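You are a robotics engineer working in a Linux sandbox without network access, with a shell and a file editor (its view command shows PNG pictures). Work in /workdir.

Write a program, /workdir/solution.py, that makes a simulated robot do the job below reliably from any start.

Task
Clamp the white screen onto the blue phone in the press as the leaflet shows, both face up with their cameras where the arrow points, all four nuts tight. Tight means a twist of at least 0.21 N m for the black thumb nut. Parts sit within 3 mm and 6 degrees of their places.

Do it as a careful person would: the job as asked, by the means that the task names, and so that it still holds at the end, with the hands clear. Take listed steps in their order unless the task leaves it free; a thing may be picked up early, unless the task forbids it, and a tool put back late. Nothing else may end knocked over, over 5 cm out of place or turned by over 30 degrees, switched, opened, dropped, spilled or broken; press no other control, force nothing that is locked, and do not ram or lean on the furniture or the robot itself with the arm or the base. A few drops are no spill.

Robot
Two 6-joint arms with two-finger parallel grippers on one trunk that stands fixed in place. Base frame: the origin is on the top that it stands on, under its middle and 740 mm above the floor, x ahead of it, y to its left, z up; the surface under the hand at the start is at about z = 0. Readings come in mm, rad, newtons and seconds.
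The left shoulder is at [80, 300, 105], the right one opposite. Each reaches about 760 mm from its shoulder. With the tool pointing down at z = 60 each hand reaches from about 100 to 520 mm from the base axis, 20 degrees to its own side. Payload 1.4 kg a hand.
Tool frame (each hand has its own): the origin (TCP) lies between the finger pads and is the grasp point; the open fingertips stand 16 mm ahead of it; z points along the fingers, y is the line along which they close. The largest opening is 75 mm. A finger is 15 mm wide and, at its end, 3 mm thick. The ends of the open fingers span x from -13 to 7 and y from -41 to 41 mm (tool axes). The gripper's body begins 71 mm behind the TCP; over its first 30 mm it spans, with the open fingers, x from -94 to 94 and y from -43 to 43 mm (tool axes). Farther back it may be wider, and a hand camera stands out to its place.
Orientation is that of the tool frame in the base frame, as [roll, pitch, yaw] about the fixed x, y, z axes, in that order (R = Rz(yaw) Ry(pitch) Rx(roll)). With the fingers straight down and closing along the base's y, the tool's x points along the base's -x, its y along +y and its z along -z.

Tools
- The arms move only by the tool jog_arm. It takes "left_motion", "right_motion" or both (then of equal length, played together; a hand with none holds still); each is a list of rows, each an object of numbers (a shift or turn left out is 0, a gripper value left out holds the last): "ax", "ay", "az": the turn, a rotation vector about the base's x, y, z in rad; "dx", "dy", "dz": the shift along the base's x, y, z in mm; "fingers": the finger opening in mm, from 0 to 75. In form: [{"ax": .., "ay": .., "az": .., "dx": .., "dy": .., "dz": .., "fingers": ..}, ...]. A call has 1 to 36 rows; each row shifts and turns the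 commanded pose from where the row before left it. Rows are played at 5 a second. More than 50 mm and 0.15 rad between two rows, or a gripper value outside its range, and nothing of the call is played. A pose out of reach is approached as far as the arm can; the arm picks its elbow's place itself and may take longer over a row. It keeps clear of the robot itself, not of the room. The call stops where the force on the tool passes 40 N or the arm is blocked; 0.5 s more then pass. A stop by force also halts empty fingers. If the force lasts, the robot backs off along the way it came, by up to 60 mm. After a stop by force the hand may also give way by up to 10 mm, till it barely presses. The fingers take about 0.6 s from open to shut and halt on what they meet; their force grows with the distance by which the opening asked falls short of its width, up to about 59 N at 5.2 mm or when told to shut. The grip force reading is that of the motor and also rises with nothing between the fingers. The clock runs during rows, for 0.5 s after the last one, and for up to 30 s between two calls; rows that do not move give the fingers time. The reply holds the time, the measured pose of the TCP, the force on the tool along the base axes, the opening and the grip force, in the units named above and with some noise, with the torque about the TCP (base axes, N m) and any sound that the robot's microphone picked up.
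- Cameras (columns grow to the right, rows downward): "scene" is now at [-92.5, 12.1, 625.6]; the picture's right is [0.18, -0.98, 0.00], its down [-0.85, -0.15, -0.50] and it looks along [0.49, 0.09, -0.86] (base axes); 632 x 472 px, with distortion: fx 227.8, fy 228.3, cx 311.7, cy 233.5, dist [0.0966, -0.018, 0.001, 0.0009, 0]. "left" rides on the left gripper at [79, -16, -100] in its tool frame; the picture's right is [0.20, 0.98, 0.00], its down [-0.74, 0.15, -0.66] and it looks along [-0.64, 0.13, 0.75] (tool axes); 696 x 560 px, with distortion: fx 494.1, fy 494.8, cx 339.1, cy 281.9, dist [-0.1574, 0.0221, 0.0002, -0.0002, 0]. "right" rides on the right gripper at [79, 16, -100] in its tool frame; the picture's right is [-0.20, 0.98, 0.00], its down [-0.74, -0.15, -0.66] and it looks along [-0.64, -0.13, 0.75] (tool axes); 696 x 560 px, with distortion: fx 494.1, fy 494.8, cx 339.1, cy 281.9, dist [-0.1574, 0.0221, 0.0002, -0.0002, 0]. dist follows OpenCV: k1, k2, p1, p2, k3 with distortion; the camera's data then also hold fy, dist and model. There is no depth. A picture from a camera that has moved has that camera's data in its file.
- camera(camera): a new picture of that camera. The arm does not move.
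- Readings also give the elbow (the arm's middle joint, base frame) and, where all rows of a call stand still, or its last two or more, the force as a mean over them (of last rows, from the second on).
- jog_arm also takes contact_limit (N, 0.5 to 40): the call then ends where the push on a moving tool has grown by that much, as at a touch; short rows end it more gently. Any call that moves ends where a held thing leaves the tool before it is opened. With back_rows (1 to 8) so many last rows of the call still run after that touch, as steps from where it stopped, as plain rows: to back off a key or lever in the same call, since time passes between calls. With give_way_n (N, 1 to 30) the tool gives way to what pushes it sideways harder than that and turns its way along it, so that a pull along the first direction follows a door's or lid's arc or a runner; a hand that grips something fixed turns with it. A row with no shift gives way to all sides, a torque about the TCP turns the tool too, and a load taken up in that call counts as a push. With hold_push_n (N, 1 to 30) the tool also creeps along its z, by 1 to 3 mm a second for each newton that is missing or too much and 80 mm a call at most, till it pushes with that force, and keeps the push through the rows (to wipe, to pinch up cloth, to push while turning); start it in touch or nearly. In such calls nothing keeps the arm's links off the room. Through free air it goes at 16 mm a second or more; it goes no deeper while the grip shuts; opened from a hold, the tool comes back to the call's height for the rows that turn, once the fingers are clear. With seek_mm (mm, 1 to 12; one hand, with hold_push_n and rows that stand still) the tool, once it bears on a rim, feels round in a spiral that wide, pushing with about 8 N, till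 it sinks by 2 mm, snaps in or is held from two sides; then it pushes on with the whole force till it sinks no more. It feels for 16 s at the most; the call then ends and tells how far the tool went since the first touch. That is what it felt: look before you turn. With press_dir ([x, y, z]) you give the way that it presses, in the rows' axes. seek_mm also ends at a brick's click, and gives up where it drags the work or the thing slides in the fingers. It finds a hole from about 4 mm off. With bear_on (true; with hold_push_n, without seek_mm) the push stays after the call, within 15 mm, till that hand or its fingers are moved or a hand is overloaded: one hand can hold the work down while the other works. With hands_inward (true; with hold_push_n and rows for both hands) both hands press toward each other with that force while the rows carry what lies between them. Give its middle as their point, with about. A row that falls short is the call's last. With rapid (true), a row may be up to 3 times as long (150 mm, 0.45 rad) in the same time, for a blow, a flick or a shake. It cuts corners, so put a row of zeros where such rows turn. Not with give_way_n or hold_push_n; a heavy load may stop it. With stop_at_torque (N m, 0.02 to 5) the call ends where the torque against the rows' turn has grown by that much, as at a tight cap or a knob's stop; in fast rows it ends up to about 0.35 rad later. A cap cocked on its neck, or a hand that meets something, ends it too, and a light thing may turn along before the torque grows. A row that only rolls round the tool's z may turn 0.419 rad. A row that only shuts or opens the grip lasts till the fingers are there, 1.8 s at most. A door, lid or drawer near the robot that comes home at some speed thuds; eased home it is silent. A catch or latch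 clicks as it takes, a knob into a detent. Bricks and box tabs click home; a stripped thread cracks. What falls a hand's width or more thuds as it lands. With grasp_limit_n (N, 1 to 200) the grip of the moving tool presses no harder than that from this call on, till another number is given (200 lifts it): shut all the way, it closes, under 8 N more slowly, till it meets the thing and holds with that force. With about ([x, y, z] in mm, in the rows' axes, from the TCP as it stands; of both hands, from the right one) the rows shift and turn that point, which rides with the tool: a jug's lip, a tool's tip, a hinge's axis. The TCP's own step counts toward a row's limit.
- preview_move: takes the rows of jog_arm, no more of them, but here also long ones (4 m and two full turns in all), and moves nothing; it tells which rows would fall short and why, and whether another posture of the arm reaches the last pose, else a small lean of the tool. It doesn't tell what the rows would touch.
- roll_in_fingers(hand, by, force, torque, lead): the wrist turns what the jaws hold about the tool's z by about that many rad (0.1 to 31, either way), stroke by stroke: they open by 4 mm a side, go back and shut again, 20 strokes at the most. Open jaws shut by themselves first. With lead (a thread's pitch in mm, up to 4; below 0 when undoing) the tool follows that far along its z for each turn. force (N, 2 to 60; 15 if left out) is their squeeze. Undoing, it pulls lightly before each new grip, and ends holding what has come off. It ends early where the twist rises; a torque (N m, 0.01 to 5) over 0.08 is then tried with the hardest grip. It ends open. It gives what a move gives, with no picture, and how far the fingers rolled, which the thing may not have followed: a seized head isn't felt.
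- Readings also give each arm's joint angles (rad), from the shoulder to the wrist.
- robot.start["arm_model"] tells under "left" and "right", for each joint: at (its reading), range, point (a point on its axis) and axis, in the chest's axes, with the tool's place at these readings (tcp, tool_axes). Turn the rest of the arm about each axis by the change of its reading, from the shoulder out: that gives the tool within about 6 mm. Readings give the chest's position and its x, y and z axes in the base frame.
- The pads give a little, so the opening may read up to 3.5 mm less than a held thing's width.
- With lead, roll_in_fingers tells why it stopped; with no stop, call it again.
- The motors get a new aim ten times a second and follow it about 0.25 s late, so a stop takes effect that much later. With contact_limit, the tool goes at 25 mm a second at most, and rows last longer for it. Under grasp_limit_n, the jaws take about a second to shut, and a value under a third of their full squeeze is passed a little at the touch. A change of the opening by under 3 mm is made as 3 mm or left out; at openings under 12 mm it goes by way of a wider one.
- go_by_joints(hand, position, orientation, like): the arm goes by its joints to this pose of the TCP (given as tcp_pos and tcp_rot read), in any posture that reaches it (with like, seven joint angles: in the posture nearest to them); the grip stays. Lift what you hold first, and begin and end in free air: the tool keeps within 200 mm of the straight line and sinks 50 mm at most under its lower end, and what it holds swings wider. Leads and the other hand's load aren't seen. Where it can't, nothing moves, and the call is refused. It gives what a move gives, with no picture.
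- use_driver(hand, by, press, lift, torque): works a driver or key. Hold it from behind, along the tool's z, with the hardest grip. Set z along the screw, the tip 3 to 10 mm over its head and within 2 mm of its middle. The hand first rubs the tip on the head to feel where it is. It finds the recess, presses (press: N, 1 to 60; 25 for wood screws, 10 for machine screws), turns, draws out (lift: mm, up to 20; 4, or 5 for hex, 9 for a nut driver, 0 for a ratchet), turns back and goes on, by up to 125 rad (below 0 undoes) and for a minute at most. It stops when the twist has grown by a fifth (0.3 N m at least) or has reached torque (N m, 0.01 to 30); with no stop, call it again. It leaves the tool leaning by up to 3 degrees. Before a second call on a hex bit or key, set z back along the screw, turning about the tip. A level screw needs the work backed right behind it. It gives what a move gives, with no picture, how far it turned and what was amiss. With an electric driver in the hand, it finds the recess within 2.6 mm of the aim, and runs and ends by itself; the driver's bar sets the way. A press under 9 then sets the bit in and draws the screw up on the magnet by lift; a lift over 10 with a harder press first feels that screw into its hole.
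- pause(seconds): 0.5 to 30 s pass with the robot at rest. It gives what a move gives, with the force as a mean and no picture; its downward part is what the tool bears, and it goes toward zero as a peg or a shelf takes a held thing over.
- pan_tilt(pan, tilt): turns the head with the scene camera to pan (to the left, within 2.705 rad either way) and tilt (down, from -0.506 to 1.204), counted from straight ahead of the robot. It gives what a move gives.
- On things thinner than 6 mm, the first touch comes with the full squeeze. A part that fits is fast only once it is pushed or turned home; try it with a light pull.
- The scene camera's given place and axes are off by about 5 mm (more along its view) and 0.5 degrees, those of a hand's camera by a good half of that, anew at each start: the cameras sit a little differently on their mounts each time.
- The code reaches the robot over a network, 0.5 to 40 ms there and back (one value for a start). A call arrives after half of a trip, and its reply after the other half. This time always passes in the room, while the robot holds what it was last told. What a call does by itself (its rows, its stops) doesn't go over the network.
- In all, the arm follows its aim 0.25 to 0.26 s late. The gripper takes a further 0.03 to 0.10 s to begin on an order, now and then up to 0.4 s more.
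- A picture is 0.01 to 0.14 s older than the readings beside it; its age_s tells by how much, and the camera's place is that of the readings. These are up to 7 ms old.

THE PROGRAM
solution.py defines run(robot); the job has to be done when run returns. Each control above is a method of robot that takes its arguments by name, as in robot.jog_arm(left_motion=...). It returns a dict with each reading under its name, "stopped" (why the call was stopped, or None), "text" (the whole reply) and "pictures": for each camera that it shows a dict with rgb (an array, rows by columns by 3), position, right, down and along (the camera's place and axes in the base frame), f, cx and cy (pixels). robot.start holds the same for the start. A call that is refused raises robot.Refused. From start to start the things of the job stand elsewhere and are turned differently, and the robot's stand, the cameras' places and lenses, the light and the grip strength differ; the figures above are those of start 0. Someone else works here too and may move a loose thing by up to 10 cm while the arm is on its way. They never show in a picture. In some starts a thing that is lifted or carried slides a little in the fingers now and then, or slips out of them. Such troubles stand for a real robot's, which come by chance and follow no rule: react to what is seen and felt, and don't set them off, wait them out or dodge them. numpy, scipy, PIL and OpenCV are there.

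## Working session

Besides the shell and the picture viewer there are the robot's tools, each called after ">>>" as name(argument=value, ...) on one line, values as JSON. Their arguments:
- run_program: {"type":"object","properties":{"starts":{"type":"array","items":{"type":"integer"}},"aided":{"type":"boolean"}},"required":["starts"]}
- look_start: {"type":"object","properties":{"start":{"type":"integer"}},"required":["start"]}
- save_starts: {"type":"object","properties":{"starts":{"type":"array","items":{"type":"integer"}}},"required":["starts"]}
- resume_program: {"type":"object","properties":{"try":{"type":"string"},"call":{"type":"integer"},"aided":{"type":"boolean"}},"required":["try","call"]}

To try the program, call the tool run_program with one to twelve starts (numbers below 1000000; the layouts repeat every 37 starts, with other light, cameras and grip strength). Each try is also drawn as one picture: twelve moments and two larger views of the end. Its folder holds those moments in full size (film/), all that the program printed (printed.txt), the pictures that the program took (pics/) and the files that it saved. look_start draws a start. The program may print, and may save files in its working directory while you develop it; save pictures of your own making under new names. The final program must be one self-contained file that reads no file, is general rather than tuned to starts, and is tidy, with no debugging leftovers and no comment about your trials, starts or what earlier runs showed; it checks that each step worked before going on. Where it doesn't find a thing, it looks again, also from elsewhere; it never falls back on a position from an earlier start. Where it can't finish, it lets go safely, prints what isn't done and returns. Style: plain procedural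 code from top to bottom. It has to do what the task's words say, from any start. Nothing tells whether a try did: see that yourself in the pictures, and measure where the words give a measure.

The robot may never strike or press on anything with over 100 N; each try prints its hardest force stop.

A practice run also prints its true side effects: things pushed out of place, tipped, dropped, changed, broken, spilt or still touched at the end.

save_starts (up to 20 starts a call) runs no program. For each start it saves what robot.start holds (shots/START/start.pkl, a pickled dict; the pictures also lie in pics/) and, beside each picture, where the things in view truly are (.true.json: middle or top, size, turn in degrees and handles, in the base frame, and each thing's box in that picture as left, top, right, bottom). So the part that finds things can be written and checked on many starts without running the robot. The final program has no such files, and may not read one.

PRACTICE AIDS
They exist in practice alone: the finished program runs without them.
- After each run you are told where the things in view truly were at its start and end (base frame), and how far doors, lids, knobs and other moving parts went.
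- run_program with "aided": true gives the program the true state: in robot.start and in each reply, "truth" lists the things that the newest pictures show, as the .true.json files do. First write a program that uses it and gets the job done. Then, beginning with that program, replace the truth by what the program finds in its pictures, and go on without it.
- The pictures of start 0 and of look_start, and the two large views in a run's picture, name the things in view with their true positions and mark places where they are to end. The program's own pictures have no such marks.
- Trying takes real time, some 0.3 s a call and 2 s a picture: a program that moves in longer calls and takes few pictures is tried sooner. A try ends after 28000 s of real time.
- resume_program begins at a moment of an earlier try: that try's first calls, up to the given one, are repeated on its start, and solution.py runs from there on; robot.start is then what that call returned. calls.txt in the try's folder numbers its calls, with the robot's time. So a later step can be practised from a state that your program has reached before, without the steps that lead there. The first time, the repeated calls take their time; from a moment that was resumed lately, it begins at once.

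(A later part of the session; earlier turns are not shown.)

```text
 bad (6, 'plate', ([ 462., -342.,   -1.]), ([ 29.,   2., -18.]), 1, 1, (0.75)) (6, 'nut', ([ 351., -310.,    5.]), ([23.,  2., -2.]), 0, 0, (1.0)) (6, 'stop', ([ 455., -130.,    5.]), ([18.,  8., -2.]), 2, 0, (1.0)) (6, 'spring', ([ 282., -293.,    4.]), ([21.,  0., -2.]), 0, 0, (0.99)) (7, 'plate', ([ 459., -339.,    2.]), ([ 26.,   5., -15.]), 1, 1, (0.87)) (7, 'screen', ([448., -12.,  11.]), ([15.,  8., -1.]), 2, 0, (1.0)) (7, 'stop', ([241., -48.,   6.]), ([15.,  3., -1.]), 1, 0, (0.98)) (7, 'stop', ([ 456., -131.,    6.]), ([19.,  7., -1.]), 2, 0, (0.99)) (7, 'spring', ([250.,  15.,   5.]), ([13.,  2., -1.]), 0, 0, (0.93)) (8, 'plate', ([ 463., -347.,   -0.]), ([ 30.,  -3., -17.]), 0, 1, (0.79)) (8, 'screen', ([448., -11.,  12.]), ([15.,  9., -0.]), 2, 0, (0.94)) (8, 'stop', ([242., -50.,   6.]), ([16.,  1., -1.]), 1, 0, (0.99)) (8, 'stop', ([ 257., -116.,    5.]), ([18.,  1., -2.]), 2, 0, (0.99)) (8, 'nut', ([ 217., -390.,    6.]), ([-109.,   55.,   -1.]), 0, 0, (0.92)) (8, 'stop', ([ 457., -132.,    5.]), ([20.,  6., -2.]), 1, 0, (0.95)) (8, 'spring', ([ 244., -200.,    5.]), ([20., -1., -1.]), 0, 0, (0.98)) (8, 'spring', ([ 283., -292.,    5.]), ([22.,  1., -1.]), 0, 0, (0.94)) (8, 'spring', ([ 274., -372.,    6.]), ([25.,  0., -0.]), 0, 0, (0.9)) (15, 'plate', ([ 468., -349.,   -6.]), ([ 35.,  -5., -23.]), 1, 1, (0.76)) (15, 'screen', ([444., -12.,  12.]), ([11.,  8.,  0.]), 1, 0, (1.0)) (15, 'stop', ([240., -49.,   5.]), ([14.,  2., -2.]), 1, 0, (0.99)) (15, 'stop', ([ 255., -115.,    5.]), ([16.,  2., -2.]), 2, 0, (1.0)) (15, 'nut', ([ 350., -308.,    5.]), ([22.,  4., -2.]), 0, 0, (1.0)) (15, 'stop', ([ 453., -131.,    5.]), ([16.,  7., -2.]), 2, 0, (0.95)) (15, 'spring', ([ 281., -291.,    5.]),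 ([20.,  2., -1.]), 0, 0, (0.99)) (15, 'spring', ([249.,  15.,   5.]), ([12.,  2., -1.]), 0, 0, (0.95)) (16, 'screen', ([445., -12.,  11.]), ([12.,  8., -1.]), 1, 0, (1.0)) (16, 'nut', ([ 348., -309.,    5.]), ([20.,  3., -2.]), 0, 0, (1.0)) (16, 'spring', ([248.,  15.,   6.]), ([11.,  2.,  0.]), 0, 0, (1.0)) (17, 'phone', ([431., -10.,  16.]), ([  47., -161.,    7.]), -167, 3, (0.67)) (17, 'stop', ([242., -48.,   6.]), ([16.,  3., -1.]), 2, 0, (0.98)) (17, 'stop', ([ 257., -114.,    6.]), ([18.,  3., -1.]), 2, 0, (0.99)) (17, 'nut', ([ 354., -310.,    5.]), ([26.,  2., -2.]), 0, 0, (1.0)) (17, 'stop', ([ 458., -130.,    6.]), ([21.,  8., -1.]), 2, 0, (0.94)) (18, 'plate', ([ 459., -338.,    1.]), ([ 26.,   6., -16.]), 2, 1, (0.8)) (18, 'screen', ([444., -12.,  13.]), ([11.,  8.,  1.]), 2, 0, (0.83)) (18, 'nut', ([ 353., -308.,    5.]), ([25.,  4., -2.]), 0, 0, (1.0)) (18, 'stop', ([ 256., -114.,    6.]), ([17.,  3., -1.]), 2, 0, (0.89)) (18, 'stop', ([241., -48.,   5.]), ([15.,  3., -2.]), 1, 0, (0.97)) (18, 'stop', ([ 455., -130.,    5.]), ([18.,  8., -2.]), 3, 0, (0.95)) (18, 'spring', ([250.,  16.,   4.]), ([13.,  3., -2.]), 0, 0, (0.94)) (19, 'stop', ([241., -48.,   5.]), ([15.,  3., -2.]), 2, 0, (0.99)) (19, 'stop', ([ 256., -114.,    5.]), ([17.,  3., -2.]), 2, 0, (0.99)) (19, 'stop', ([ 455., -129.,    5.]), ([18.,  9., -2.]), 2, 0, (0.96)) (19, 'spring', ([ 243., -197.,    4.]), ([19.,  2., -2.]), 0, 0, (0.99)) (19, 'spring', ([ 283., -288.,    5.]), ([22.,  5., -1.]), 0, 0, (0.95)) (20, 'screen', ([446., -12.,  11.]), ([13.,  8., -1.]), 1, 0, (1.0)) (20, 'phone', ([393., 159.,   6.]), ([ 9.,  8., -3.]), 1, 11, (0.99)) (20, 'stop', ([ 254., -114.,    6.]), ([15.,  3., -1.]), 2, 0, (0.99)) (20, 'stop', ([239., -48.,   6.]), ([13.,  3., -1.]), 1, 0, (0.95)) (20, 'spring',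 ([249.,  16.,   5.]), ([12.,  3., -1.]), 0, 0, (0.92)) (27, 'stop', ([ 257., -114.,    5.]), ([18.,  3., -2.]), 2, 0, (0.94)) (27, 'nut', ([ 352., -308.,    5.]), ([24.,  4., -2.]), 0, 0, (1.0)) (27, 'nut', ([ 353., -441.,    6.]), ([27.,  4., -1.]), 0, 0, (0.95)) (27, 'stop', ([ 455., -130.,    6.]), ([18.,  8., -1.]), 3, 0, (0.95)) (27, 'spring', ([250.,  15.,   5.]), ([13.,  2., -1.]), 0, 0, (0.95)) (27, 'spring', ([ 244., -199.,    4.]), ([20.,  0., -2.]), 0, 0, (0.99)) (27, 'spring', ([ 283., -291.,    5.]), ([22.,  2., -1.]), 0, 0, (0.99)) (27, 'spring', ([ 274., -370.,    5.]), ([25.,  2., -1.]), 0, 0, (1.0)) (28, 'screen', ([447., -11.,  11.]), ([14.,  9., -1.]), 2, 0, (0.99)) (28, 'stop', ([ 455., -130.,    6.]), ([18.,  8., -1.]), 2, 0, (0.99)) (28, 'stop', ([241., -48.,   7.]), ([15.,  3., -0.]), 2, 0, (0.84)) (28, 'spring', ([250.,  16.,   5.]), ([13.,  3., -1.]), 0, 0, (0.81)) (29, 'plate', ([ 456., -339.,    3.]), ([ 23.,   5., -14.]), 1, 3, (0.74)) (29, 'screen', ([446., -12.,  12.]), ([13.,  8., -0.]), 1, 0, (1.0)) (29, 'stop', ([ 454., -131.,    5.]), ([17.,  7., -2.]), 2, 0, (1.0)) (29, 'spring', ([249.,  15.,   5.]), ([12.,  2., -1.]), 0, 0, (0.92)) (30, 'phone', ([433., -15.,  17.]), ([  49., -166.,    8.]), -167, 4, (0.63)) (30, 'stop', ([ 257., -113.,    6.]), ([18.,  4., -1.]), 2, 0, (0.94)) (30, 'stop', ([242., -47.,   6.]), ([16.,  4., -1.]), 2, 0, (0.95)) (30, 'spring', ([251.,  17.,   4.]), ([14.,  4., -2.]), 0, 0, (0.93)) (31, 'plate', ([ 460., -348.,   -4.]), ([ 27.,  -4., -21.]), 1, 1, (0.77)) (31, 'screen', ([446., -12.,  11.]), ([13.,  8., -1.]), 1, 0, (0.99)) (31, 'nut', ([ 348., -309.,    5.]), ([20.,  3., -2.]), 0, 0, (1.0)) (31, 'stop', ([ 453., -131.,    5.]), ([16.,  7., -2.]), 2, 0, (1.0)) (31, 'spring', ([ 280., -292.,    5.]), ([19.,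  1., -1.]), 0, 0, (0.99)) (32, 'screen', ([446., -11.,  11.]), ([13.,  9., -1.]), 1, 0, (0.98)) (33, 'screen', ([447., -10.,  11.]), ([14., 10., -1.]), 2, 0, (0.98)) (33, 'stop', ([ 455., -129.,    5.]), ([18.,  9., -2.]), 2, 0, (1.0)) (34, 'stop', ([240., -48.,   6.]), ([14.,  3., -1.]), 1, 0, (0.94)) (34, 'stop', ([ 455., -130.,    5.]), ([18.,  8., -2.]), 2, 0, (1.0)) (34, 'spring', ([249.,  16.,   6.]), ([12.,  3., -0.]), 0, 0, (0.77)) (35, 'screen', ([448., -10.,  11.]), ([15., 10., -1.]), 1, 0, (0.99)) (35, 'stop', ([ 256., -112.,    6.]), ([17.,  5., -1.]), 2, 0, (0.95)) (35, 'stop', ([242., -47.,   5.]), ([16.,  4., -2.]), 2, 0, (0.93)) (35, 'stop', ([ 456., -128.,    5.]), ([19., 10., -2.]), 2, 0, (1.0)) (35, 'spring', ([251.,  17.,   4.]), ([14.,  4., -2.]), 0, 0, (0.89)) (36, 'stop', ([241., -48.,   5.]), ([15.,  3., -2.]), 2, 0, (1.0)) (36, 'stop', ([ 255., -114.,    6.]), ([16.,  3., -1.]), 2, 0, (1.0)) (36, 'nut', ([ 352., -443.,    6.]), ([26.,  2., -1.]), 0, 0, (0.92)) (36, 'stop', ([ 455., -131.,    5.]), ([18.,  7., -2.]), 3, 0, (0.95)) (36, 'spring', ([249.,  16.,   6.]), ([12.,  3., -0.]), 0, 0, (0.96)) (36, 'spring', ([ 243., -200.,    4.]), ([19., -1., -2.]), 0, 0, (0.99)) (36, 'spring', ([ 282., -292.,    5.]), ([21.,  1., -1.]), 0, 0, (0.99)) (37, 'plate', ([ 459., -336.,    2.]), ([ 26.,   8., -15.]), 1, 0, (0.93)) (37, 'stop', ([ 257., -113.,    5.]), ([18.,  4., -2.]), 2, 0, (1.0)) (37, 'nut', ([ 352., -307.,    5.]), ([24.,  5., -2.]), 0, 0, (1.0)) (37, 'nut', ([ 355., -440.,    6.]), ([29.,  5., -1.]), 0, 0, (1.0)) (37, 'spring', ([251.,  17.,   4.]), ([14.,  4., -2.]), 0, 0, (0.88)) (37, 'spring', ([ 245., -196.,    5.]), ([21.,  3., -1.]), 0, 0, (0.97)) (38, 'plate', ([ 460., -344.,   -2.]), ([ 27.,  -0., -19.]), 1, 0, (0.76)) (38, 'screen',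 ([447., -11.,  11.]), ([14.,  9., -1.]), 1, 0, (0.99)) (38, 'stop', ([241., -48.,   5.]), ([15.,  3., -2.]), 1, 0, (0.99)) (38, 'stop', ([ 455., -130.,    6.]), ([18.,  8., -1.]), 2, 0, (0.99)) (38, 'nut', ([ 350., -307.,    6.]), ([22.,  5., -1.]), 0, 0, (1.0)) (38, 'spring', ([250.,  16.,   5.]), ([13.,  3., -1.]), 0, 0, (0.94)) (38, 'spring', ([ 243., -196.,    5.]), ([19.,  3., -1.]), 0, 0, (0.95)) (38, 'spring', ([ 282., -288.,    6.]), ([21.,  5., -0.]), 0, 0, (0.92)) (39, 'plate', ([ 458., -339.,   -0.]), ([ 25.,   5., -17.]), 1, 0, (0.83)) (39, 'stop', ([ 454., -130.,    6.]), ([17.,  8., -1.]), 2, 0, (0.99)) (39, 'stop', ([240., -47.,   5.]), ([14.,  4., -2.]), 1, 0, (0.88)) (39, 'spring', ([ 243., -196.,    4.]), ([19.,  3., -2.]), 0, 0, (0.97)) (39, 'spring', ([ 282., -289.,    5.]), ([21.,  4., -1.]), 0, 0, (0.98)) (40, 'screen', ([448., -11.,  11.]), ([15.,  9., -1.]), 1, 1, (0.99)) (40, 'stop', ([ 455., -130.,    6.]), ([18.,  8., -1.]), 2, 0, (1.0)) (40, 'spring', ([251.,  16.,   5.]), ([14.,  3., -1.]), 0, 0, (0.83)) (41, 'screen', ([447., -10.,  12.]), ([14., 10., -0.]), 2, 0, (0.99)) (41, 'stop', ([ 256., -113.,    7.]), ([17.,  4.,  0.]), 2, 0, (0.93)) (41, 'spring', ([250.,  17.,   5.]), ([13.,  4., -1.]), 0, 0, (0.76)) (42, 'screen', ([447., -12.,  11.]), ([14.,  8., -1.]), 1, 0, (0.99)) (42, 'phone', ([395., 161.,   5.]), ([11., 10., -4.]), 1, 11, (0.95)) (42, 'stop', ([ 256., -114.,    6.]), ([17.,  3., -1.]), 2, 0, (0.98)) (42, 'stop', ([241., -48.,   6.]), ([15.,  3., -1.]), 1, 0, (0.97)) (42, 'stop', ([ 455., -130.,    6.]), ([18.,  8., -1.]), 2, 0, (1.0)) (49, 'screen', ([446., -10.,  11.]), ([13., 10., -1.]), 2, 0, (1.0)) (49, 'stop', ([ 255., -113.,    6.]), ([16.,  4., -1.]), 2, 0, (0.99)) (49, 'stop', ([ 453., -129.,    6.]), ([16.,  9., -1.]),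 2, 0, (1.0)) (49, 'nut', ([ 350., -306.,    5.]), ([22.,  6., -2.]), 0, 0, (1.0)) (49, 'nut', ([ 352., -438.,    6.]), ([26.,  7., -1.]), 0, 0, (1.0)) (49, 'spring', ([ 243., -196.,    5.]), ([19.,  3., -1.]), 0, 0, (0.94)) (49, 'spring', ([ 282., -288.,    5.]), ([21.,  5., -1.]), 0, 0, (0.95)) (50, 'phone', ([430., -12.,  19.]), ([  46., -163.,   10.]), -166, 4, (0.69)) (50, 'stop', ([242., -47.,   6.]), ([16.,  4., -1.]), 1, 0, (0.97)) (50, 'stop', ([ 256., -113.,    6.]), ([17.,  4., -1.]), 2, 0, (1.0)) (50, 'spring', ([251.,  17.,   5.]), ([14.,  4., -1.]), 0, 0, (0.91)) (51, 'screen', ([448., -12.,  12.]), ([15.,  8., -0.]), 1, 0, (0.99)) (51, 'stop', ([ 257., -114.,    6.]), ([18.,  3., -1.]), 2, 0, (0.88)) (51, 'spring', ([252.,  15.,   5.]), ([15.,  2., -1.]), 0, 0, (0.73)) (52, 'screen', ([448., -12.,  12.]), ([15.,  8., -0.]), 1, 0, (1.0)) (52, 'stop', ([ 455., -131.,    6.]), ([18.,  7., -1.]), 2, 0, (1.0)) (52, 'spring', ([251.,  15.,   5.]), ([14.,  2., -1.]), 0, 0, (0.82)) (53, 'stop', ([240., -47.,   6.]), ([14.,  4., -1.]), 1, 0, (0.99)) (53, 'stop', ([ 255., -113.,    5.]), ([16.,  4., -2.]), 1, 0, (0.94)) (53, 'spring', ([250.,  17.,   6.]), ([13.,  4.,  0.]), 0, 0, (0.84)) (53, 'spring', ([ 242., -196.,    4.]), ([18.,  3., -2.]), 0, 0, (0.92)) (54, 'screen', ([448., -11.,  11.]), ([15.,  9., -1.]), 1, 0, (1.0)) (61, 'screen', ([447., -12.,  11.]), ([14.,  8., -1.]), 1, 1, (0.99)) (61, 'stop', ([241., -49.,   6.]), ([15.,  2., -1.]), 2, 0, (0.87)) (61, 'stop', ([ 454., -130.,    6.]), ([17.,  8., -1.]), 2, 0, (1.0)) (61, 'spring', ([250.,  15.,   5.]), ([13.,  2., -1.]), 0, 0, (0.83)) (62, 'stop', ([ 255., -113.,    6.]), ([16.,  4., -1.]), 1, 0, (0.95)) (62, 'stop', ([ 454., -130.,    6.]), ([17.,  8., -1.]), 2, 0, (1.0)) (62, 'nut', ([ 349., -307.,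    5.]), ([21.,  5., -2.]), 0, 0, (1.0)) (62, 'spring', ([ 243., -196.,    5.]), ([19.,  3., -1.]), 0, 0, (0.92)) (63, 'screen', ([448., -13.,  11.]), ([15.,  7., -1.]), 1, 0, (0.87)) (63, 'stop', ([241., -50.,   7.]), ([15.,  1., -0.]), 1, 0, (0.98)) (63, 'stop', ([ 456., -132.,    6.]), ([19.,  6., -1.]), 2, 0, (0.95)) (64, 'screen', ([447., -12.,  11.]), ([14.,  8., -1.]), 1, 0, (0.96)) (64, 'stop', ([ 454., -130.,    6.]), ([17.,  8., -1.]), 2, 0, (0.99)) (64, 'stop', ([ 255., -114.,    6.]), ([16.,  3., -1.]), 2, 0, (0.98)) (64, 'spring', ([ 242., -197.,    5.]), ([18.,  2., -1.]), 0, 0, (0.83)) (65, 'screen', ([447., -10.,  12.]), ([14., 10., -0.]), 2, 0, (1.0)) (65, 'stop', ([ 256., -112.,    6.]), ([17.,  5., -1.]), 2, 0, (0.98)) (65, 'spring', ([ 243., -196.,    5.]), ([19.,  3., -1.]), 0, 0, (0.96)) (66, 'screen', ([448., -12.,  11.]), ([15.,  8., -1.]), 1, 0, (1.0)) (66, 'stop', ([ 256., -115.,    6.]), ([17.,  2., -1.]), 2, 0, (0.98)) (66, 'spring', ([ 243., -198.,    5.]), ([19.,  1., -1.]), 0, 0, (0.78)) (66, 'spring', ([251.,  14.,   6.]), ([14.,  1., -0.]), 0, 0, (0.68)) (67, 'screen', ([448., -11.,  12.]), ([15.,  9., -0.]), 1, 1, (1.0)) (67, 'phone', ([396., 161.,   6.]), ([12., 10., -3.]), 1, 11, (0.95)) (67, 'stop', ([242., -48.,   6.]), ([16.,  3., -1.]), 1, 0, (0.98)) (67, 'stop', ([107.,   3.,   6.]), ([14., -0., -1.]), 2, 0, (0.99)) (67, 'spring', ([251.,  16.,   5.]), ([14.,  3., -1.]), 0, 0, (0.74)) (68, 'phone', ([394., 159.,   8.]), ([10.,  8., -1.]), 1, 11, (1.0)) (68, 'screen', ([447., -11.,  11.]), ([14.,  9., -1.]), 1, 0, (1.0)) (69, 'screen', ([447., -12.,  11.]), ([14.,  8., -1.]), 1, 0, (1.0)) (69, 'stop', ([ 256., -114.,    6.]), ([17.,  3., -1.]), 2, 0, (0.94)) (69, 'stop', ([ 454., -129.,    5.]), ([17.,  9., -2.]), 2, 0, (1.0)) (69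, 'stop', ([241., -48.,   6.]), ([15.,  3., -1.]), 1, 0, (0.98)) (70, 'screen', ([445., -11.,  11.]), ([12.,  9., -1.]), 1, 0, (0.99)) (70, 'stop', ([ 453., -129.,    5.]), ([16.,  9., -2.]), 2, 0, (1.0)) (70, 'spring', ([249.,  17.,   5.]), ([12.,  4., -1.]), 0, 0, (0.79)) (71, 'screen', ([448., -11.,  11.]), ([15.,  9., -1.]), 1, 1, (0.99)) (71, 'phone', ([395., 161.,   6.]), ([11., 10., -3.]), 2, 11, (0.95)) (71, 'stop', ([241., -48.,   6.]), ([15.,  3., -1.]), 2, 0, (0.96)) (71, 'stop', ([ 455., -129.,    6.]), ([18.,  9., -1.]), 2, 0, (1.0)) (71, 'spring', ([250.,  16.,   5.]), ([13.,  3., -1.]), 0, 0, (0.8)) (72, 'screen', ([447.,   2.,  11.]), ([14., 22., -1.]), 1, 0, (0.87)) (72, 'stop', ([ 256., -113.,    6.]), ([17.,  4., -1.]), 2, 0, (0.95)) (72, 'stop', ([ 454., -130.,    6.]), ([17.,  8., -1.]), 2, 0, (0.99)) (72, 'spring', ([ 243., -197.,    5.]), ([19.,  2., -1.]), 0, 0, (0.92)) (73, 'screen', ([447., -11.,  12.]), ([14.,  9., -0.]), 2, 0, (1.0)) (73, 'stop', ([241., -48.,   6.]), ([15.,  3., -1.]), 2, 0, (0.88)) (73, 'spring', ([250.,  16.,   5.]), ([13.,  3., -1.]), 0, 0, (0.79)) 
 miss (6, 'screen', [433.0, -20.0]) (17, 'screen', [433.0, -20.0]) (19, 'screen', [433.0, -20.0]) (27, 'screen', [433.0, -20.0]) (30, 'screen', [433.0, -20.0]) (34, 'screen', [433.0, -20.0]) (36, 'screen', [433.0, -20.0]) (37, 'stop', [437.0, -138.0]) (42, 'spring', [237.0, 13.0]) (50, 'screen', [433.0, -20.0]) (53, 'screen', [433.0, -20.0]) (62, 'screen', [433.0, -20.0]) (65, 'stop', [437.0, -138.0]) (69, 'phone', [384.0, 151.0])
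009_start2 good 1 t 2.041437100280415 
< truncated 1038 characters >, 7, (0.97)) (18, 'spring', ([ 433., -182.,    5.]), ([11., -2., -1.]), 0, 0, (0.99)) (19, 'screen', ([423.,  37.,  25.]), ([-22.,  12.,  15.]), -2, 6, (0.67)) (19, 'nut', ([ 273., -130.,    5.]), ([14., -2., -2.]), 0, 0, (1.0)) (20, 'screen', ([457.,  25.,   9.]), ([12., -0., -1.]), 0, 7, (1.0)) (20, 'stop', ([415., 138.,   6.]), ([12., -0., -1.]), 0, 0, (0.93)) (20, 'nut', ([ 270., -127.,    6.]), ([11.,  1., -1.]), 0, 0, (1.0)) (20, 'spring', ([ 434., -181.,    6.]), ([12., -1., -0.]), 0, 0, (0.83)) (27, 'phone', ([431.,  22.,  21.]), ([  40., -248.,   11.]), 23, 8, (0.65)) (27, 'spring', ([ 436., -181.,    5.]), ([14., -1., -1.]), 0, 0, (0.96)) (28, 'screen', ([456.,  26.,   9.]), ([11.,  1., -1.]), 0, 7, (0.99)) (28, 'stop', ([415., 138.,   5.]), ([12., -0., -2.]), 0, 0, (0.98)) (28, 'nut', ([ 270., -130.,    4.]), ([11., -2., -3.]), 0, 0, (1.0)) (29, 'screen', ([457.,  24.,   9.]), ([12., -1., -1.]), 0, 7, (1.0)) (30, 'nut', ([ 272., -131.,    4.]), ([13., -3., -3.]), 0, 0, (1.0)) (30, 'spring', ([ 357., -325.,    6.]), ([12., -2., -0.]), 0, 0, (0.94)) (30, 'spring', ([ 434., -182.,    6.]), ([12., -2., -0.]), 0, 0, (0.85)) (31, 'screen', ([458.,  24.,   9.]), ([13., -1., -1.]), 0, 7, (0.99)) (31, 'nut', ([183.,   4.,   6.]), ([12., -0., -1.]), 0, 0, (0.94)) (31, 'stop', ([415., 137.,   6.]), ([12., -1., -1.]), 0, 0, (0.99)) (32, 'screen', ([457.,  23.,   9.]), ([12., -2., -1.]), 0, 7, (1.0)) (32, 'spring', ([ 433., -182.,    5.]), ([11., -2., -1.]), 0, 0, (0.99)) (33, 'screen', ([469.,  29.,   4.]), ([24.,  4., -6.]), -180, 8, (0.81)) (33, 'nut', ([184.,   4.,   6.]), ([13., -0., -1.]), 0, 0, (0.93)) (33, 'spring', ([ 438., -182.,    4.]), ([16., -2., -2.]), 0, 0, (0.95)) (34, 'screen', ([457.,  25.,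   8.]), ([12., -0., -2.]), 0, 7, (1.0)) (34, 'stop', ([413., 137.,   6.]), ([10., -1., -1.]), 0, 0, (1.0)) (34, 'spring', ([ 433., -180.,    5.]), ([11., -0., -1.]), 0, 0, (0.89)) (36, 'screen', ([457.,  25.,   9.]), ([12.,  0., -1.]), 0, 7, (0.92)) (36, 'nut', ([ 270., -129.,    4.]), ([11., -1., -3.]), 0, 0, (1.0)) (36, 'spring', ([ 434., -180.,    5.]), ([12., -0., -1.]), 0, 0, (0.84)) (37, 'screen', ([458.,  26.,   9.]), ([13.,  1., -1.]), 0, 7, (1.0)) (38, 'screen', ([458.,  25.,  10.]), ([13., -0., -0.]), 0, 7, (0.99)) (38, 'stop', ([184., 142.,   6.]), ([12.,  0., -1.]), 0, 0, (0.94)) (39, 'screen', ([456.,  23.,   9.]), ([11., -2., -1.]), 0, 7, (0.99)) (39, 'stop', ([413., 136.,   6.]), ([10., -2., -1.]), 0, 0, (0.95)) (39, 'spring', ([ 354., -325.,    6.]), ([ 9., -2., -0.]), 0, 0, (0.84)) (39, 'spring', ([ 432., -182.,    5.]), ([10., -2., -1.]), 0, 0, (0.92)) (40, 'nut', ([ 269., -128.,    5.]), ([10.,  0., -2.]), 0, 0, (1.0)) (40, 'stop', ([412., 139.,   6.]), ([ 9.,  1., -1.]), 0, 0, (1.0)) (40, 'stop', ([313., 369.,   7.]), ([ 17., -11.,  -0.]), -82, 0, (0.62)) (40, 'stop', ([181., 143.,   6.]), ([ 9.,  1., -1.]), 0, 0, (0.95)) (41, 'nut', ([182.,   4.,   5.]), ([11.,  0., -2.]), 0, 0, (0.99)) (41, 'stop', ([183., 143.,   5.]), ([11.,  1., -2.]), 0, 0, (0.99)) (41, 'stop', ([216., 251.,   5.]), ([12., -0., -2.]), 1, 0, (0.99)) (41, 'stop', ([414., 137.,   6.]), ([11., -1., -1.]), 1, 0, (0.92)) (42, 'screen', ([456.,  24.,   8.]), ([11., -1., -2.]), 0, 7, (1.0)) (42, 'spring', ([ 432., -181.,    5.]), ([10., -1., -1.]), 0, 0, (0.99)) (49, 'screen', ([456.,  28.,  10.]), ([11.,  3.,  0.]), -180, 7, (0.88)) (49, 'nut', ([183.,   3.,   6.]), ([12., -1., -1.]), 0, 0, (0.99)) (49, 'stop', ([415., 138.,   6.]), ([12.,  0., -1.]), 1, 0, (0.98)) (50, 'screen', ([457.,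  23.,   9.]), ([12., -2., -1.]), 0, 8, (0.99)) (50, 'spring', ([ 434., -183.,    5.]), ([12., -3., -1.]), 0, 0, (0.99)) (50, 'spring', ([ 356., -325.,    5.]), ([11., -2., -1.]), 0, 0, (0.91)) (51, 'phone', ([405., 272.,   7.]), ([14.,  2., -3.]), 0, 13, (1.0)) (51, 'screen', ([457.,  24.,   8.]), ([12., -1., -2.]), 0, 8, (0.99)) (51, 'stop', ([308., 380.,   6.]), ([12.,  0., -1.]), 0, 0, (0.97)) (51, 'stop', ([414., 137.,   6.]), ([11., -1., -1.]), 0, 0, (0.95)) (51, 'spring', ([ 432., -181.,    5.]), ([10., -1., -1.]), 0, 0, (0.98)) (52, 'stop', ([414., 138.,   6.]), ([11.,  0., -1.]), 0, 0, (0.99)) (53, 'screen', ([457.,  25.,   9.]), ([12., -0., -1.]), 0, 7, (1.0)) (53, 'stop', ([183., 142.,   5.]), ([11.,  0., -2.]), 0, 0, (0.99)) (53, 'stop', ([216., 250.,   6.]), ([12., -1., -1.]), 1, 0, (0.99)) (53, 'stop', ([414., 137.,   6.]), ([11., -1., -1.]), 1, 0, (0.92)) (53, 'stop', ([307., 377.,   6.]), ([11., -3., -1.]), 1, 0, (0.95)) (54, 'stop', ([415., 139.,   6.]), ([12.,  1., -1.]), 0, 0, (1.0)) (54, 'stop', ([183., 143.,   6.]), ([11.,  1., -1.]), 0, 0, (1.0)) (54, 'stop', ([216., 252.,   6.]), ([12.,  1., -1.]), 0, 0, (0.99)) (61, 'nut', ([183.,   4.,   5.]), ([12.,  0., -2.]), 0, 0, (1.0)) (61, 'stop', ([415., 136.,   6.]), ([12., -2., -1.]), -1, 0, (0.98)) (62, 'phone', ([403., 272.,   7.]), ([12.,  2., -3.]), 0, 13, (1.0)) (62, 'screen', ([456.,  26.,   8.]), ([11.,  1., -2.]), 0, 8, (1.0)) (62, 'nut', ([ 269., -128.,    5.]), ([10.,  0., -2.]), 0, 0, (1.0)) (63, 'phone', ([430.,  23.,  21.]), ([  39., -247.,   11.]), 17, 5, (0.66)) (64, 'phone', ([404., 270.,   7.]), ([13.,  0., -3.]), 0, 13, (1.0)) (64, 'stop', ([415., 137.,   6.]), ([12., -1., -1.]), 0, 0, (0.98)) (64, 'stop', ([309., 377.,   6.]), ([13., -3., -1.]), -1, 0, (0.98)) (64, 'stop', ([184., 141.,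   5.]), ([12., -1., -2.]), 1, 0, (0.99)) (65, 'screen', ([458.,  23.,   9.]), ([13., -2., -1.]), 0, 7, (1.0)) (65, 'phone', ([406., 271.,   8.]), ([15.,  1., -2.]), -1, 13, (0.92)) (65, 'stop', ([218., 251.,   6.]), ([14.,  0., -1.]), 0, 0, (0.99)) (65, 'stop', ([416., 137.,   6.]), ([13., -1., -1.]), 0, 0, (0.97)) (66, 'screen', ([457.,  23.,   7.]), ([12., -2., -3.]), 0, 8, (0.99)) (66, 'stop', ([414., 137.,   6.]), ([11., -1., -1.]), 0, 0, (0.95)) (66, 'nut', ([ 269., -130.,    5.]), ([10., -2., -2.]), 0, 0, (1.0)) (67, 'screen', ([458.,  26.,   8.]), ([13.,  1., -2.]), 0, 7, (1.0)) (67, 'stop', ([415., 138.,   6.]), ([12.,  0., -1.]), 0, 0, (0.97)) (68, 'screen', ([456.,  25.,   7.]), ([11., -0., -3.]), 1, 8, (1.0)) (68, 'nut', ([ 269., -129.,    5.]), ([10., -1., -2.]), 0, 0, (0.99)) (69, 'screen', ([457.,  24.,   9.]), ([12., -1., -1.]), 0, 7, (1.0)) (69, 'nut', ([ 270., -129.,    6.]), ([11., -1., -1.]), 0, 0, (1.0)) (69, 'nut', ([182.,   4.,   5.]), ([11., -0., -2.]), 0, 0, (0.99)) (69, 'stop', ([414., 136.,   6.]), ([11., -2., -1.]), 0, 0, (0.99)) (69, 'stop', ([216., 250.,   6.]), ([12., -1., -1.]), 1, 0, (0.92)) (70, 'screen', ([456.,  25.,   8.]), ([11., -0., -2.]), 0, 7, (1.0)) (70, 'nut', ([ 269., -129.,    5.]), ([10., -1., -2.]), 0, 0, (0.99)) (70, 'spring', ([ 432., -180.,    5.]), ([10.,  0., -1.]), 0, 0, (0.95)) (71, 'screen', ([458.,  23.,   9.]), ([13., -2., -1.]), 0, 7, (0.99)) (71, 'nut', ([ 271., -129.,    5.]), ([12., -1., -2.]), 0, 0, (1.0)) (71, 'stop', ([186., 141.,   6.]), ([14., -1., -1.]), 0, 0, (0.94)) (71, 'stop', ([219., 250.,   6.]), ([15., -1., -1.]), 2, 0, (0.92)) (72, 'nut', ([184.,   4.,   5.]), ([13.,  0., -2.]), 0, 0, (1.0)) (72, 'stop', ([416., 138.,   6.]), ([13., -0., -1.]), 0, 0, (0.97)) (72, 'stop', ([185., 143.,   6.]), ([13.,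  1., -1.]), 0, 0, (0.99)) (72, 'stop', ([218., 252.,   6.]), ([14.,  1., -1.]), 0, 0, (0.99)) (72, 'stop', ([310., 380.,   6.]), ([14.,  0., -1.]), -2, 0, (0.93)) (73, 'screen', ([456.,  26.,   8.]), ([11.,  1., -2.]), 0, 7, (1.0)) (73, 'nut', ([181.,   5.,   5.]), ([10.,  1., -2.]), 0, 0, (1.0)) (73, 'stop', ([413., 137.,   6.]), ([10., -1., -1.]), -1, 0, (0.99)) 
 miss (6, 'screen', [445.0, 25.0]) (15, 'screen', [445.0, 25.0]) (17, 'stop', [403.0, 138.0]) (19, 'stop', [403.0, 138.0]) (30, 'stop', [403.0, 138.0]) (30, 'screen', [445.0, 25.0]) (38, 'stop', [403.0, 138.0]) (41, 'phone', [391.0, 270.0]) (41, 'screen', [445.0, 25.0]) (52, 'screen', [445.0, 25.0]) (62, 'stop', [403.0, 138.0]) (63, 'stop', [403.0, 138.0]) (68, 'stop', [403.0, 138.0])
009_start3 good 40 t 1.6861639998175881 
 bad (6, 'screen', ([424.,  44.,  10.]), ([-4., -9., -1.]), -1, 19, (0.99)) (6, 'stop', ([ 459., -146.,    6.]), ([ -8., -10.,  -1.]), -2, 0, (0.99)) (7, 'nut', ([ 366., -216.,    5.]), ([-10., -10.,  -2.]), 0, 0, (1.0)) (7, 'stop', ([ 458., -147.,    6.]), ([ -9., -11.,  -1.]), -2, 0, (1.0)) (7, 'spring', ([ 269., -200.,    5.]), ([-11.,  -7.,  -1.]), 0, 0, (0.89)) (8, 'screen', ([425.,  43.,  11.]), ([ -3., -10.,  -0.]), -1, 19, (1.0)) (8, 'stop', ([ 461., -147.,    6.]), ([ -6., -11.,  -1.]), -2, 0, (0.98)) (15, 'screen', ([425.,  44.,  11.]), ([-3., -9., -0.]), -2, 19, (0.97)) (15, 'nut', ([ 368., -216.,    6.]), ([ -8., -10.,  -1.]), 0, 0, (1.0)) (15, 'stop', ([ 461., -148.,    6.]), ([ -6., -12.,  -1.]), -3, 0, (0.92)) (15, 'spring', ([ 210., -189.,    5.]), ([-8., -5., -1.]), 0, 0, (0.95)) (15, 'spring', ([ 214., -260.,    5.]), ([-10.,  -6.,  -1.]), 0, 0, (0.92)) (15, 'spring', ([ 272., -199.,    5.]), ([-8., -6., -1.]), 0, 0, (0.8)) (16, 'plate', ([ 471., -387.,    1.]), ([-14.,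 -14., -16.]), -2, 0, (0.95)) (16, 'nut', ([ 366., -216.,    5.]), ([-10., -10.,  -2.]), 0, 0, (1.0)) (16, 'stop', ([ 459., -148.,    6.]), ([ -8., -12.,  -1.]), -2, 0, (0.95)) (16, 'spring', ([ 270., -200.,    5.]), ([-10.,  -7.,  -1.]), 0, 0, (0.95)) (17, 'stop', ([ 460., -144.,    5.]), ([-7., -8., -2.]), -2, 0, (1.0)) (18, 'screen', ([424.,  44.,  11.]), ([-4., -9., -0.]), -1, 19, (0.98)) (18, 'nut', ([ 367., -215.,    5.]), ([-9., -9., -2.]), 0, 0, (1.0)) (19, 'stop', ([ 463., -146.,    6.]), ([ -4., -10.,  -1.]), -2, 0, (0.92)) (19, 'spring', ([ 273., -200.,    4.]), ([-7., -7., -2.]), 0, 0, (0.94)) (20, 'screen', ([425.,  44.,  10.]), ([-3., -9., -1.]), -1, 20, (1.0)) (20, 'nut', ([ 367., -213.,    6.]), ([-9., -7., -1.]), 0, 0, (0.99)) (20, 'spring', ([ 215., -256.,    6.]), ([-9., -2., -0.]), 0, 0, (0.89)) (27, 'nut', ([ 369., -215.,    5.]), ([-7., -9., -2.]), 0, 0, (1.0)) (27, 'stop', ([ 461., -146.,    6.]), ([ -6., -10.,  -1.]), -1, 0, (0.92)) (28, 'stop', ([ 459., -145.,    5.]), ([-8., -9., -2.]), -2, 0, (0.97)) (29, 'screen', ([424.,  43.,  10.]), ([ -4., -10.,  -1.]), -2, 19, (1.0)) (30, 'stop', ([ 459., -148.,    6.]), ([ -8., -12.,  -1.]), -2, 0, (0.92)) (30, 'spring', ([ 210., -190.,    4.]), ([-8., -6., -2.]), 0, 0, (0.98)) (30, 'spring', ([ 214., -260.,    5.]), ([-10.,  -6.,  -1.]), 0, 0, (0.97)) (30, 'spring', ([ 271., -200.,    5.]), ([-9., -7., -1.]), 0, 0, (0.95)) (32, 'screen', ([424.,  42.,  11.]), ([ -4., -11.,  -0.]), -2, 19, (1.0)) (32, 'nut', ([ 366., -216.,    5.]), ([-10., -10.,  -2.]), 0, 0, (1.0)) (33, 'nut', ([ 369., -214.,    5.]), ([-7., -8., -2.]), 0, 0, (1.0)) (33, 'stop', ([ 462., -145.,    6.]), ([-5., -9., -1.]), -2, 0, (0.97)) (34, 'nut', ([ 366., -215.,    5.]), ([-10.,  -9.,  -2.]), 0, 0, (1.0)) (34, 'spring', ([ 270., -199.,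    5.]), ([-10.,  -6.,  -1.]), 0, 0, (0.94)) (35, 'screen', ([423.,  43.,  10.]), ([ -5., -10.,  -1.]), -2, 19, (0.99)) (38, 'stop', ([ 460., -146.,    6.]), ([ -7., -10.,  -1.]), -2, 0, (0.99)) (39, 'phone', ([458., 193.,  12.]), ([  1., -11.,  -2.]), -2, 16, (0.99)) (39, 'nut', ([ 365., -216.,    5.]), ([-11., -10.,  -2.]), 0, 0, (1.0)) (39, 'stop', ([ 457., -148.,    6.]), ([-10., -12.,  -1.]), -2, 0, (1.0)) (39, 'spring', ([ 269., -199.,    5.]), ([-11.,  -6.,  -1.]), 0, 0, (0.93)) (40, 'nut', ([ 157., -139.,    5.]), ([-10.,  -2.,  -2.]), 0, 0, (1.0)) (40, 'spring', ([ 207., -186.,    5.]), ([-11.,  -2.,  -1.]), 0, 0, (0.87)) (41, 'screen', ([424.,  44.,  10.]), ([-4., -9., -1.]), -2, 20, (0.99)) (41, 'stop', ([ 461., -145.,    5.]), ([-6., -9., -2.]), -1, 0, (0.99)) (42, 'screen', ([424.,  44.,  10.]), ([-4., -9., -1.]), -1, 19, (0.88)) (42, 'stop', ([ 459., -145.,    6.]), ([-8., -9., -1.]), -2, 0, (0.99)) (42, 'nut', ([ 366., -214.,    5.]), ([-10.,  -8.,  -2.]), 0, 0, (1.0)) (42, 'spring', ([ 209., -187.,    5.]), ([-9., -3., -1.]), 0, 0, (0.96)) (42, 'spring', ([ 213., -258.,    5.]), ([-11.,  -4.,  -1.]), 0, 0, (0.95)) (49, 'screen', ([427.,  57.,   9.]), ([-1.,  4., -2.]), 171, 25, (0.79)) (49, 'stop', ([ 460., -147.,    5.]), ([ -7., -11.,  -2.]), -2, 0, (1.0)) (50, 'plate', ([ 471., -388.,    1.]), ([-14., -15., -16.]), -2, 0, (0.93)) (50, 'nut', ([ 366., -217.,    4.]), ([-10., -11.,  -3.]), 0, 0, (1.0)) (50, 'spring', ([ 208., -190.,    4.]), ([-10.,  -6.,  -2.]), 0, 0, (0.94)) (51, 'screen', ([425.,  48.,   9.]), ([-3., -5., -2.]), 179, 20, (0.85)) (51, 'nut', ([ 366., -214.,    5.]), ([-10.,  -8.,  -2.]), 0, 0, (1.0)) (52, 'spring', ([ 270., -198.,    5.]), ([-10.,  -5.,  -1.]), 0, 0, (0.93)) (53, 'stop', ([ 460., -144.,    6.]), ([-7., -8., -1.]), -2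, 0, (1.0)) (54, 'screen', ([425.,  44.,  10.]), ([-3., -9., -1.]), -1, 20, (1.0)) (61, 'stop', ([ 459., -147.,    5.]), ([ -8., -11.,  -2.]), -2, 0, (0.99)) (62, 'screen', ([423.,  45.,  11.]), ([-5., -8., -0.]), -1, 19, (0.99)) (62, 'stop', ([ 458., -145.,    6.]), ([-9., -9., -1.]), -2, 0, (1.0)) (62, 'spring', ([ 209., -187.,    5.]), ([-9., -3., -1.]), 0, 0, (0.96)) (62, 'spring', ([ 270., -197.,    5.]), ([-10.,  -4.,  -1.]), 0, 0, (0.93)) (63, 'screen', ([425.,  43.,  11.]), ([ -3., -10.,  -0.]), -2, 19, (0.99)) (63, 'nut', ([ 368., -216.,    5.]), ([ -8., -10.,  -2.]), 0, 0, (1.0)) (63, 'stop', ([ 461., -147.,    6.]), ([ -6., -11.,  -1.]), -2, 0, (0.91)) (63, 'spring', ([ 272., -200.,    4.]), ([-8., -7., -2.]), 0, 0, (0.98)) (64, 'screen', ([425.,  43.,  10.]), ([ -3., -10.,  -1.]), -2, 20, (0.94)) (65, 'screen', ([426.,  43.,  10.]), ([ -2., -10.,  -1.]), -2, 20, (1.0)) (65, 'stop', ([ 460., -146.,    6.]), ([ -7., -10.,  -1.]), -2, 0, (0.99)) (66, 'spring', ([ 208., -189.,    4.]), ([-10.,  -5.,  -2.]), 0, 0, (0.96)) (67, 'screen', ([425.,  44.,  11.]), ([-3., -9., -0.]), -1, 20, (1.0)) (68, 'stop', ([ 457., -145.,    5.]), ([-10.,  -9.,  -2.]), -2, 0, (1.0)) (68, 'spring', ([ 269., -199.,    5.]), ([-11.,  -6.,  -1.]), 0, 0, (0.9)) (69, 'stop', ([ 459., -146.,    6.]), ([ -8., -10.,  -1.]), -2, 0, (1.0)) (69, 'nut', ([ 158., -140.,    5.]), ([-9., -3., -2.]), 0, 0, (1.0)) (69, 'spring', ([ 270., -199.,    6.]), ([-10.,  -6.,  -0.]), 0, 0, (0.86)) (69, 'spring', ([ 208., -188.,    5.]), ([-10.,  -4.,  -1.]), 0, 0, (0.86)) (70, 'stop', ([ 459., -145.,    6.]), ([-8., -9., -1.]), -2, 0, (0.98)) (70, 'nut', ([ 367., -214.,    5.]), ([-9., -8., -2.]), 0, 0, (1.0)) (70, 'spring', ([ 209., -188.,    5.]), ([-9., -4., -1.]), 0, 0, (0.96)) (70, 'spring', ([ 214., -259.,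    4.]), ([-10.,  -5.,  -2.]), 0, 0, (0.97)) (71, 'screen', ([425.,  42.,  10.]), ([ -3., -11.,  -1.]), -2, 20, (0.96)) (71, 'spring', ([ 270., -199.,    5.]), ([-10.,  -6.,  -1.]), 0, 0, (0.84)) (71, 'spring', ([ 209., -188.,    5.]), ([-9., -4., -1.]), 0, 0, (0.89)) (73, 'screen', ([425.,  43.,  10.]), ([ -3., -10.,  -1.]), -1, 19, (0.97)) 
 miss (19, 'screen', [428.0, 53.0]) (20, 'spring', [280.0, -193.0]) (28, 'screen', [428.0, 53.0]) (30, 'screen', [428.0, 53.0]) (31, 'screen', [428.0, 53.0]) (33, 'screen', [428.0, 53.0]) (36, 'spring', [280.0, -193.0]) (36, 'nut', [376.0, -206.0]) (71, 'phone', [457.0, 204.0])
```

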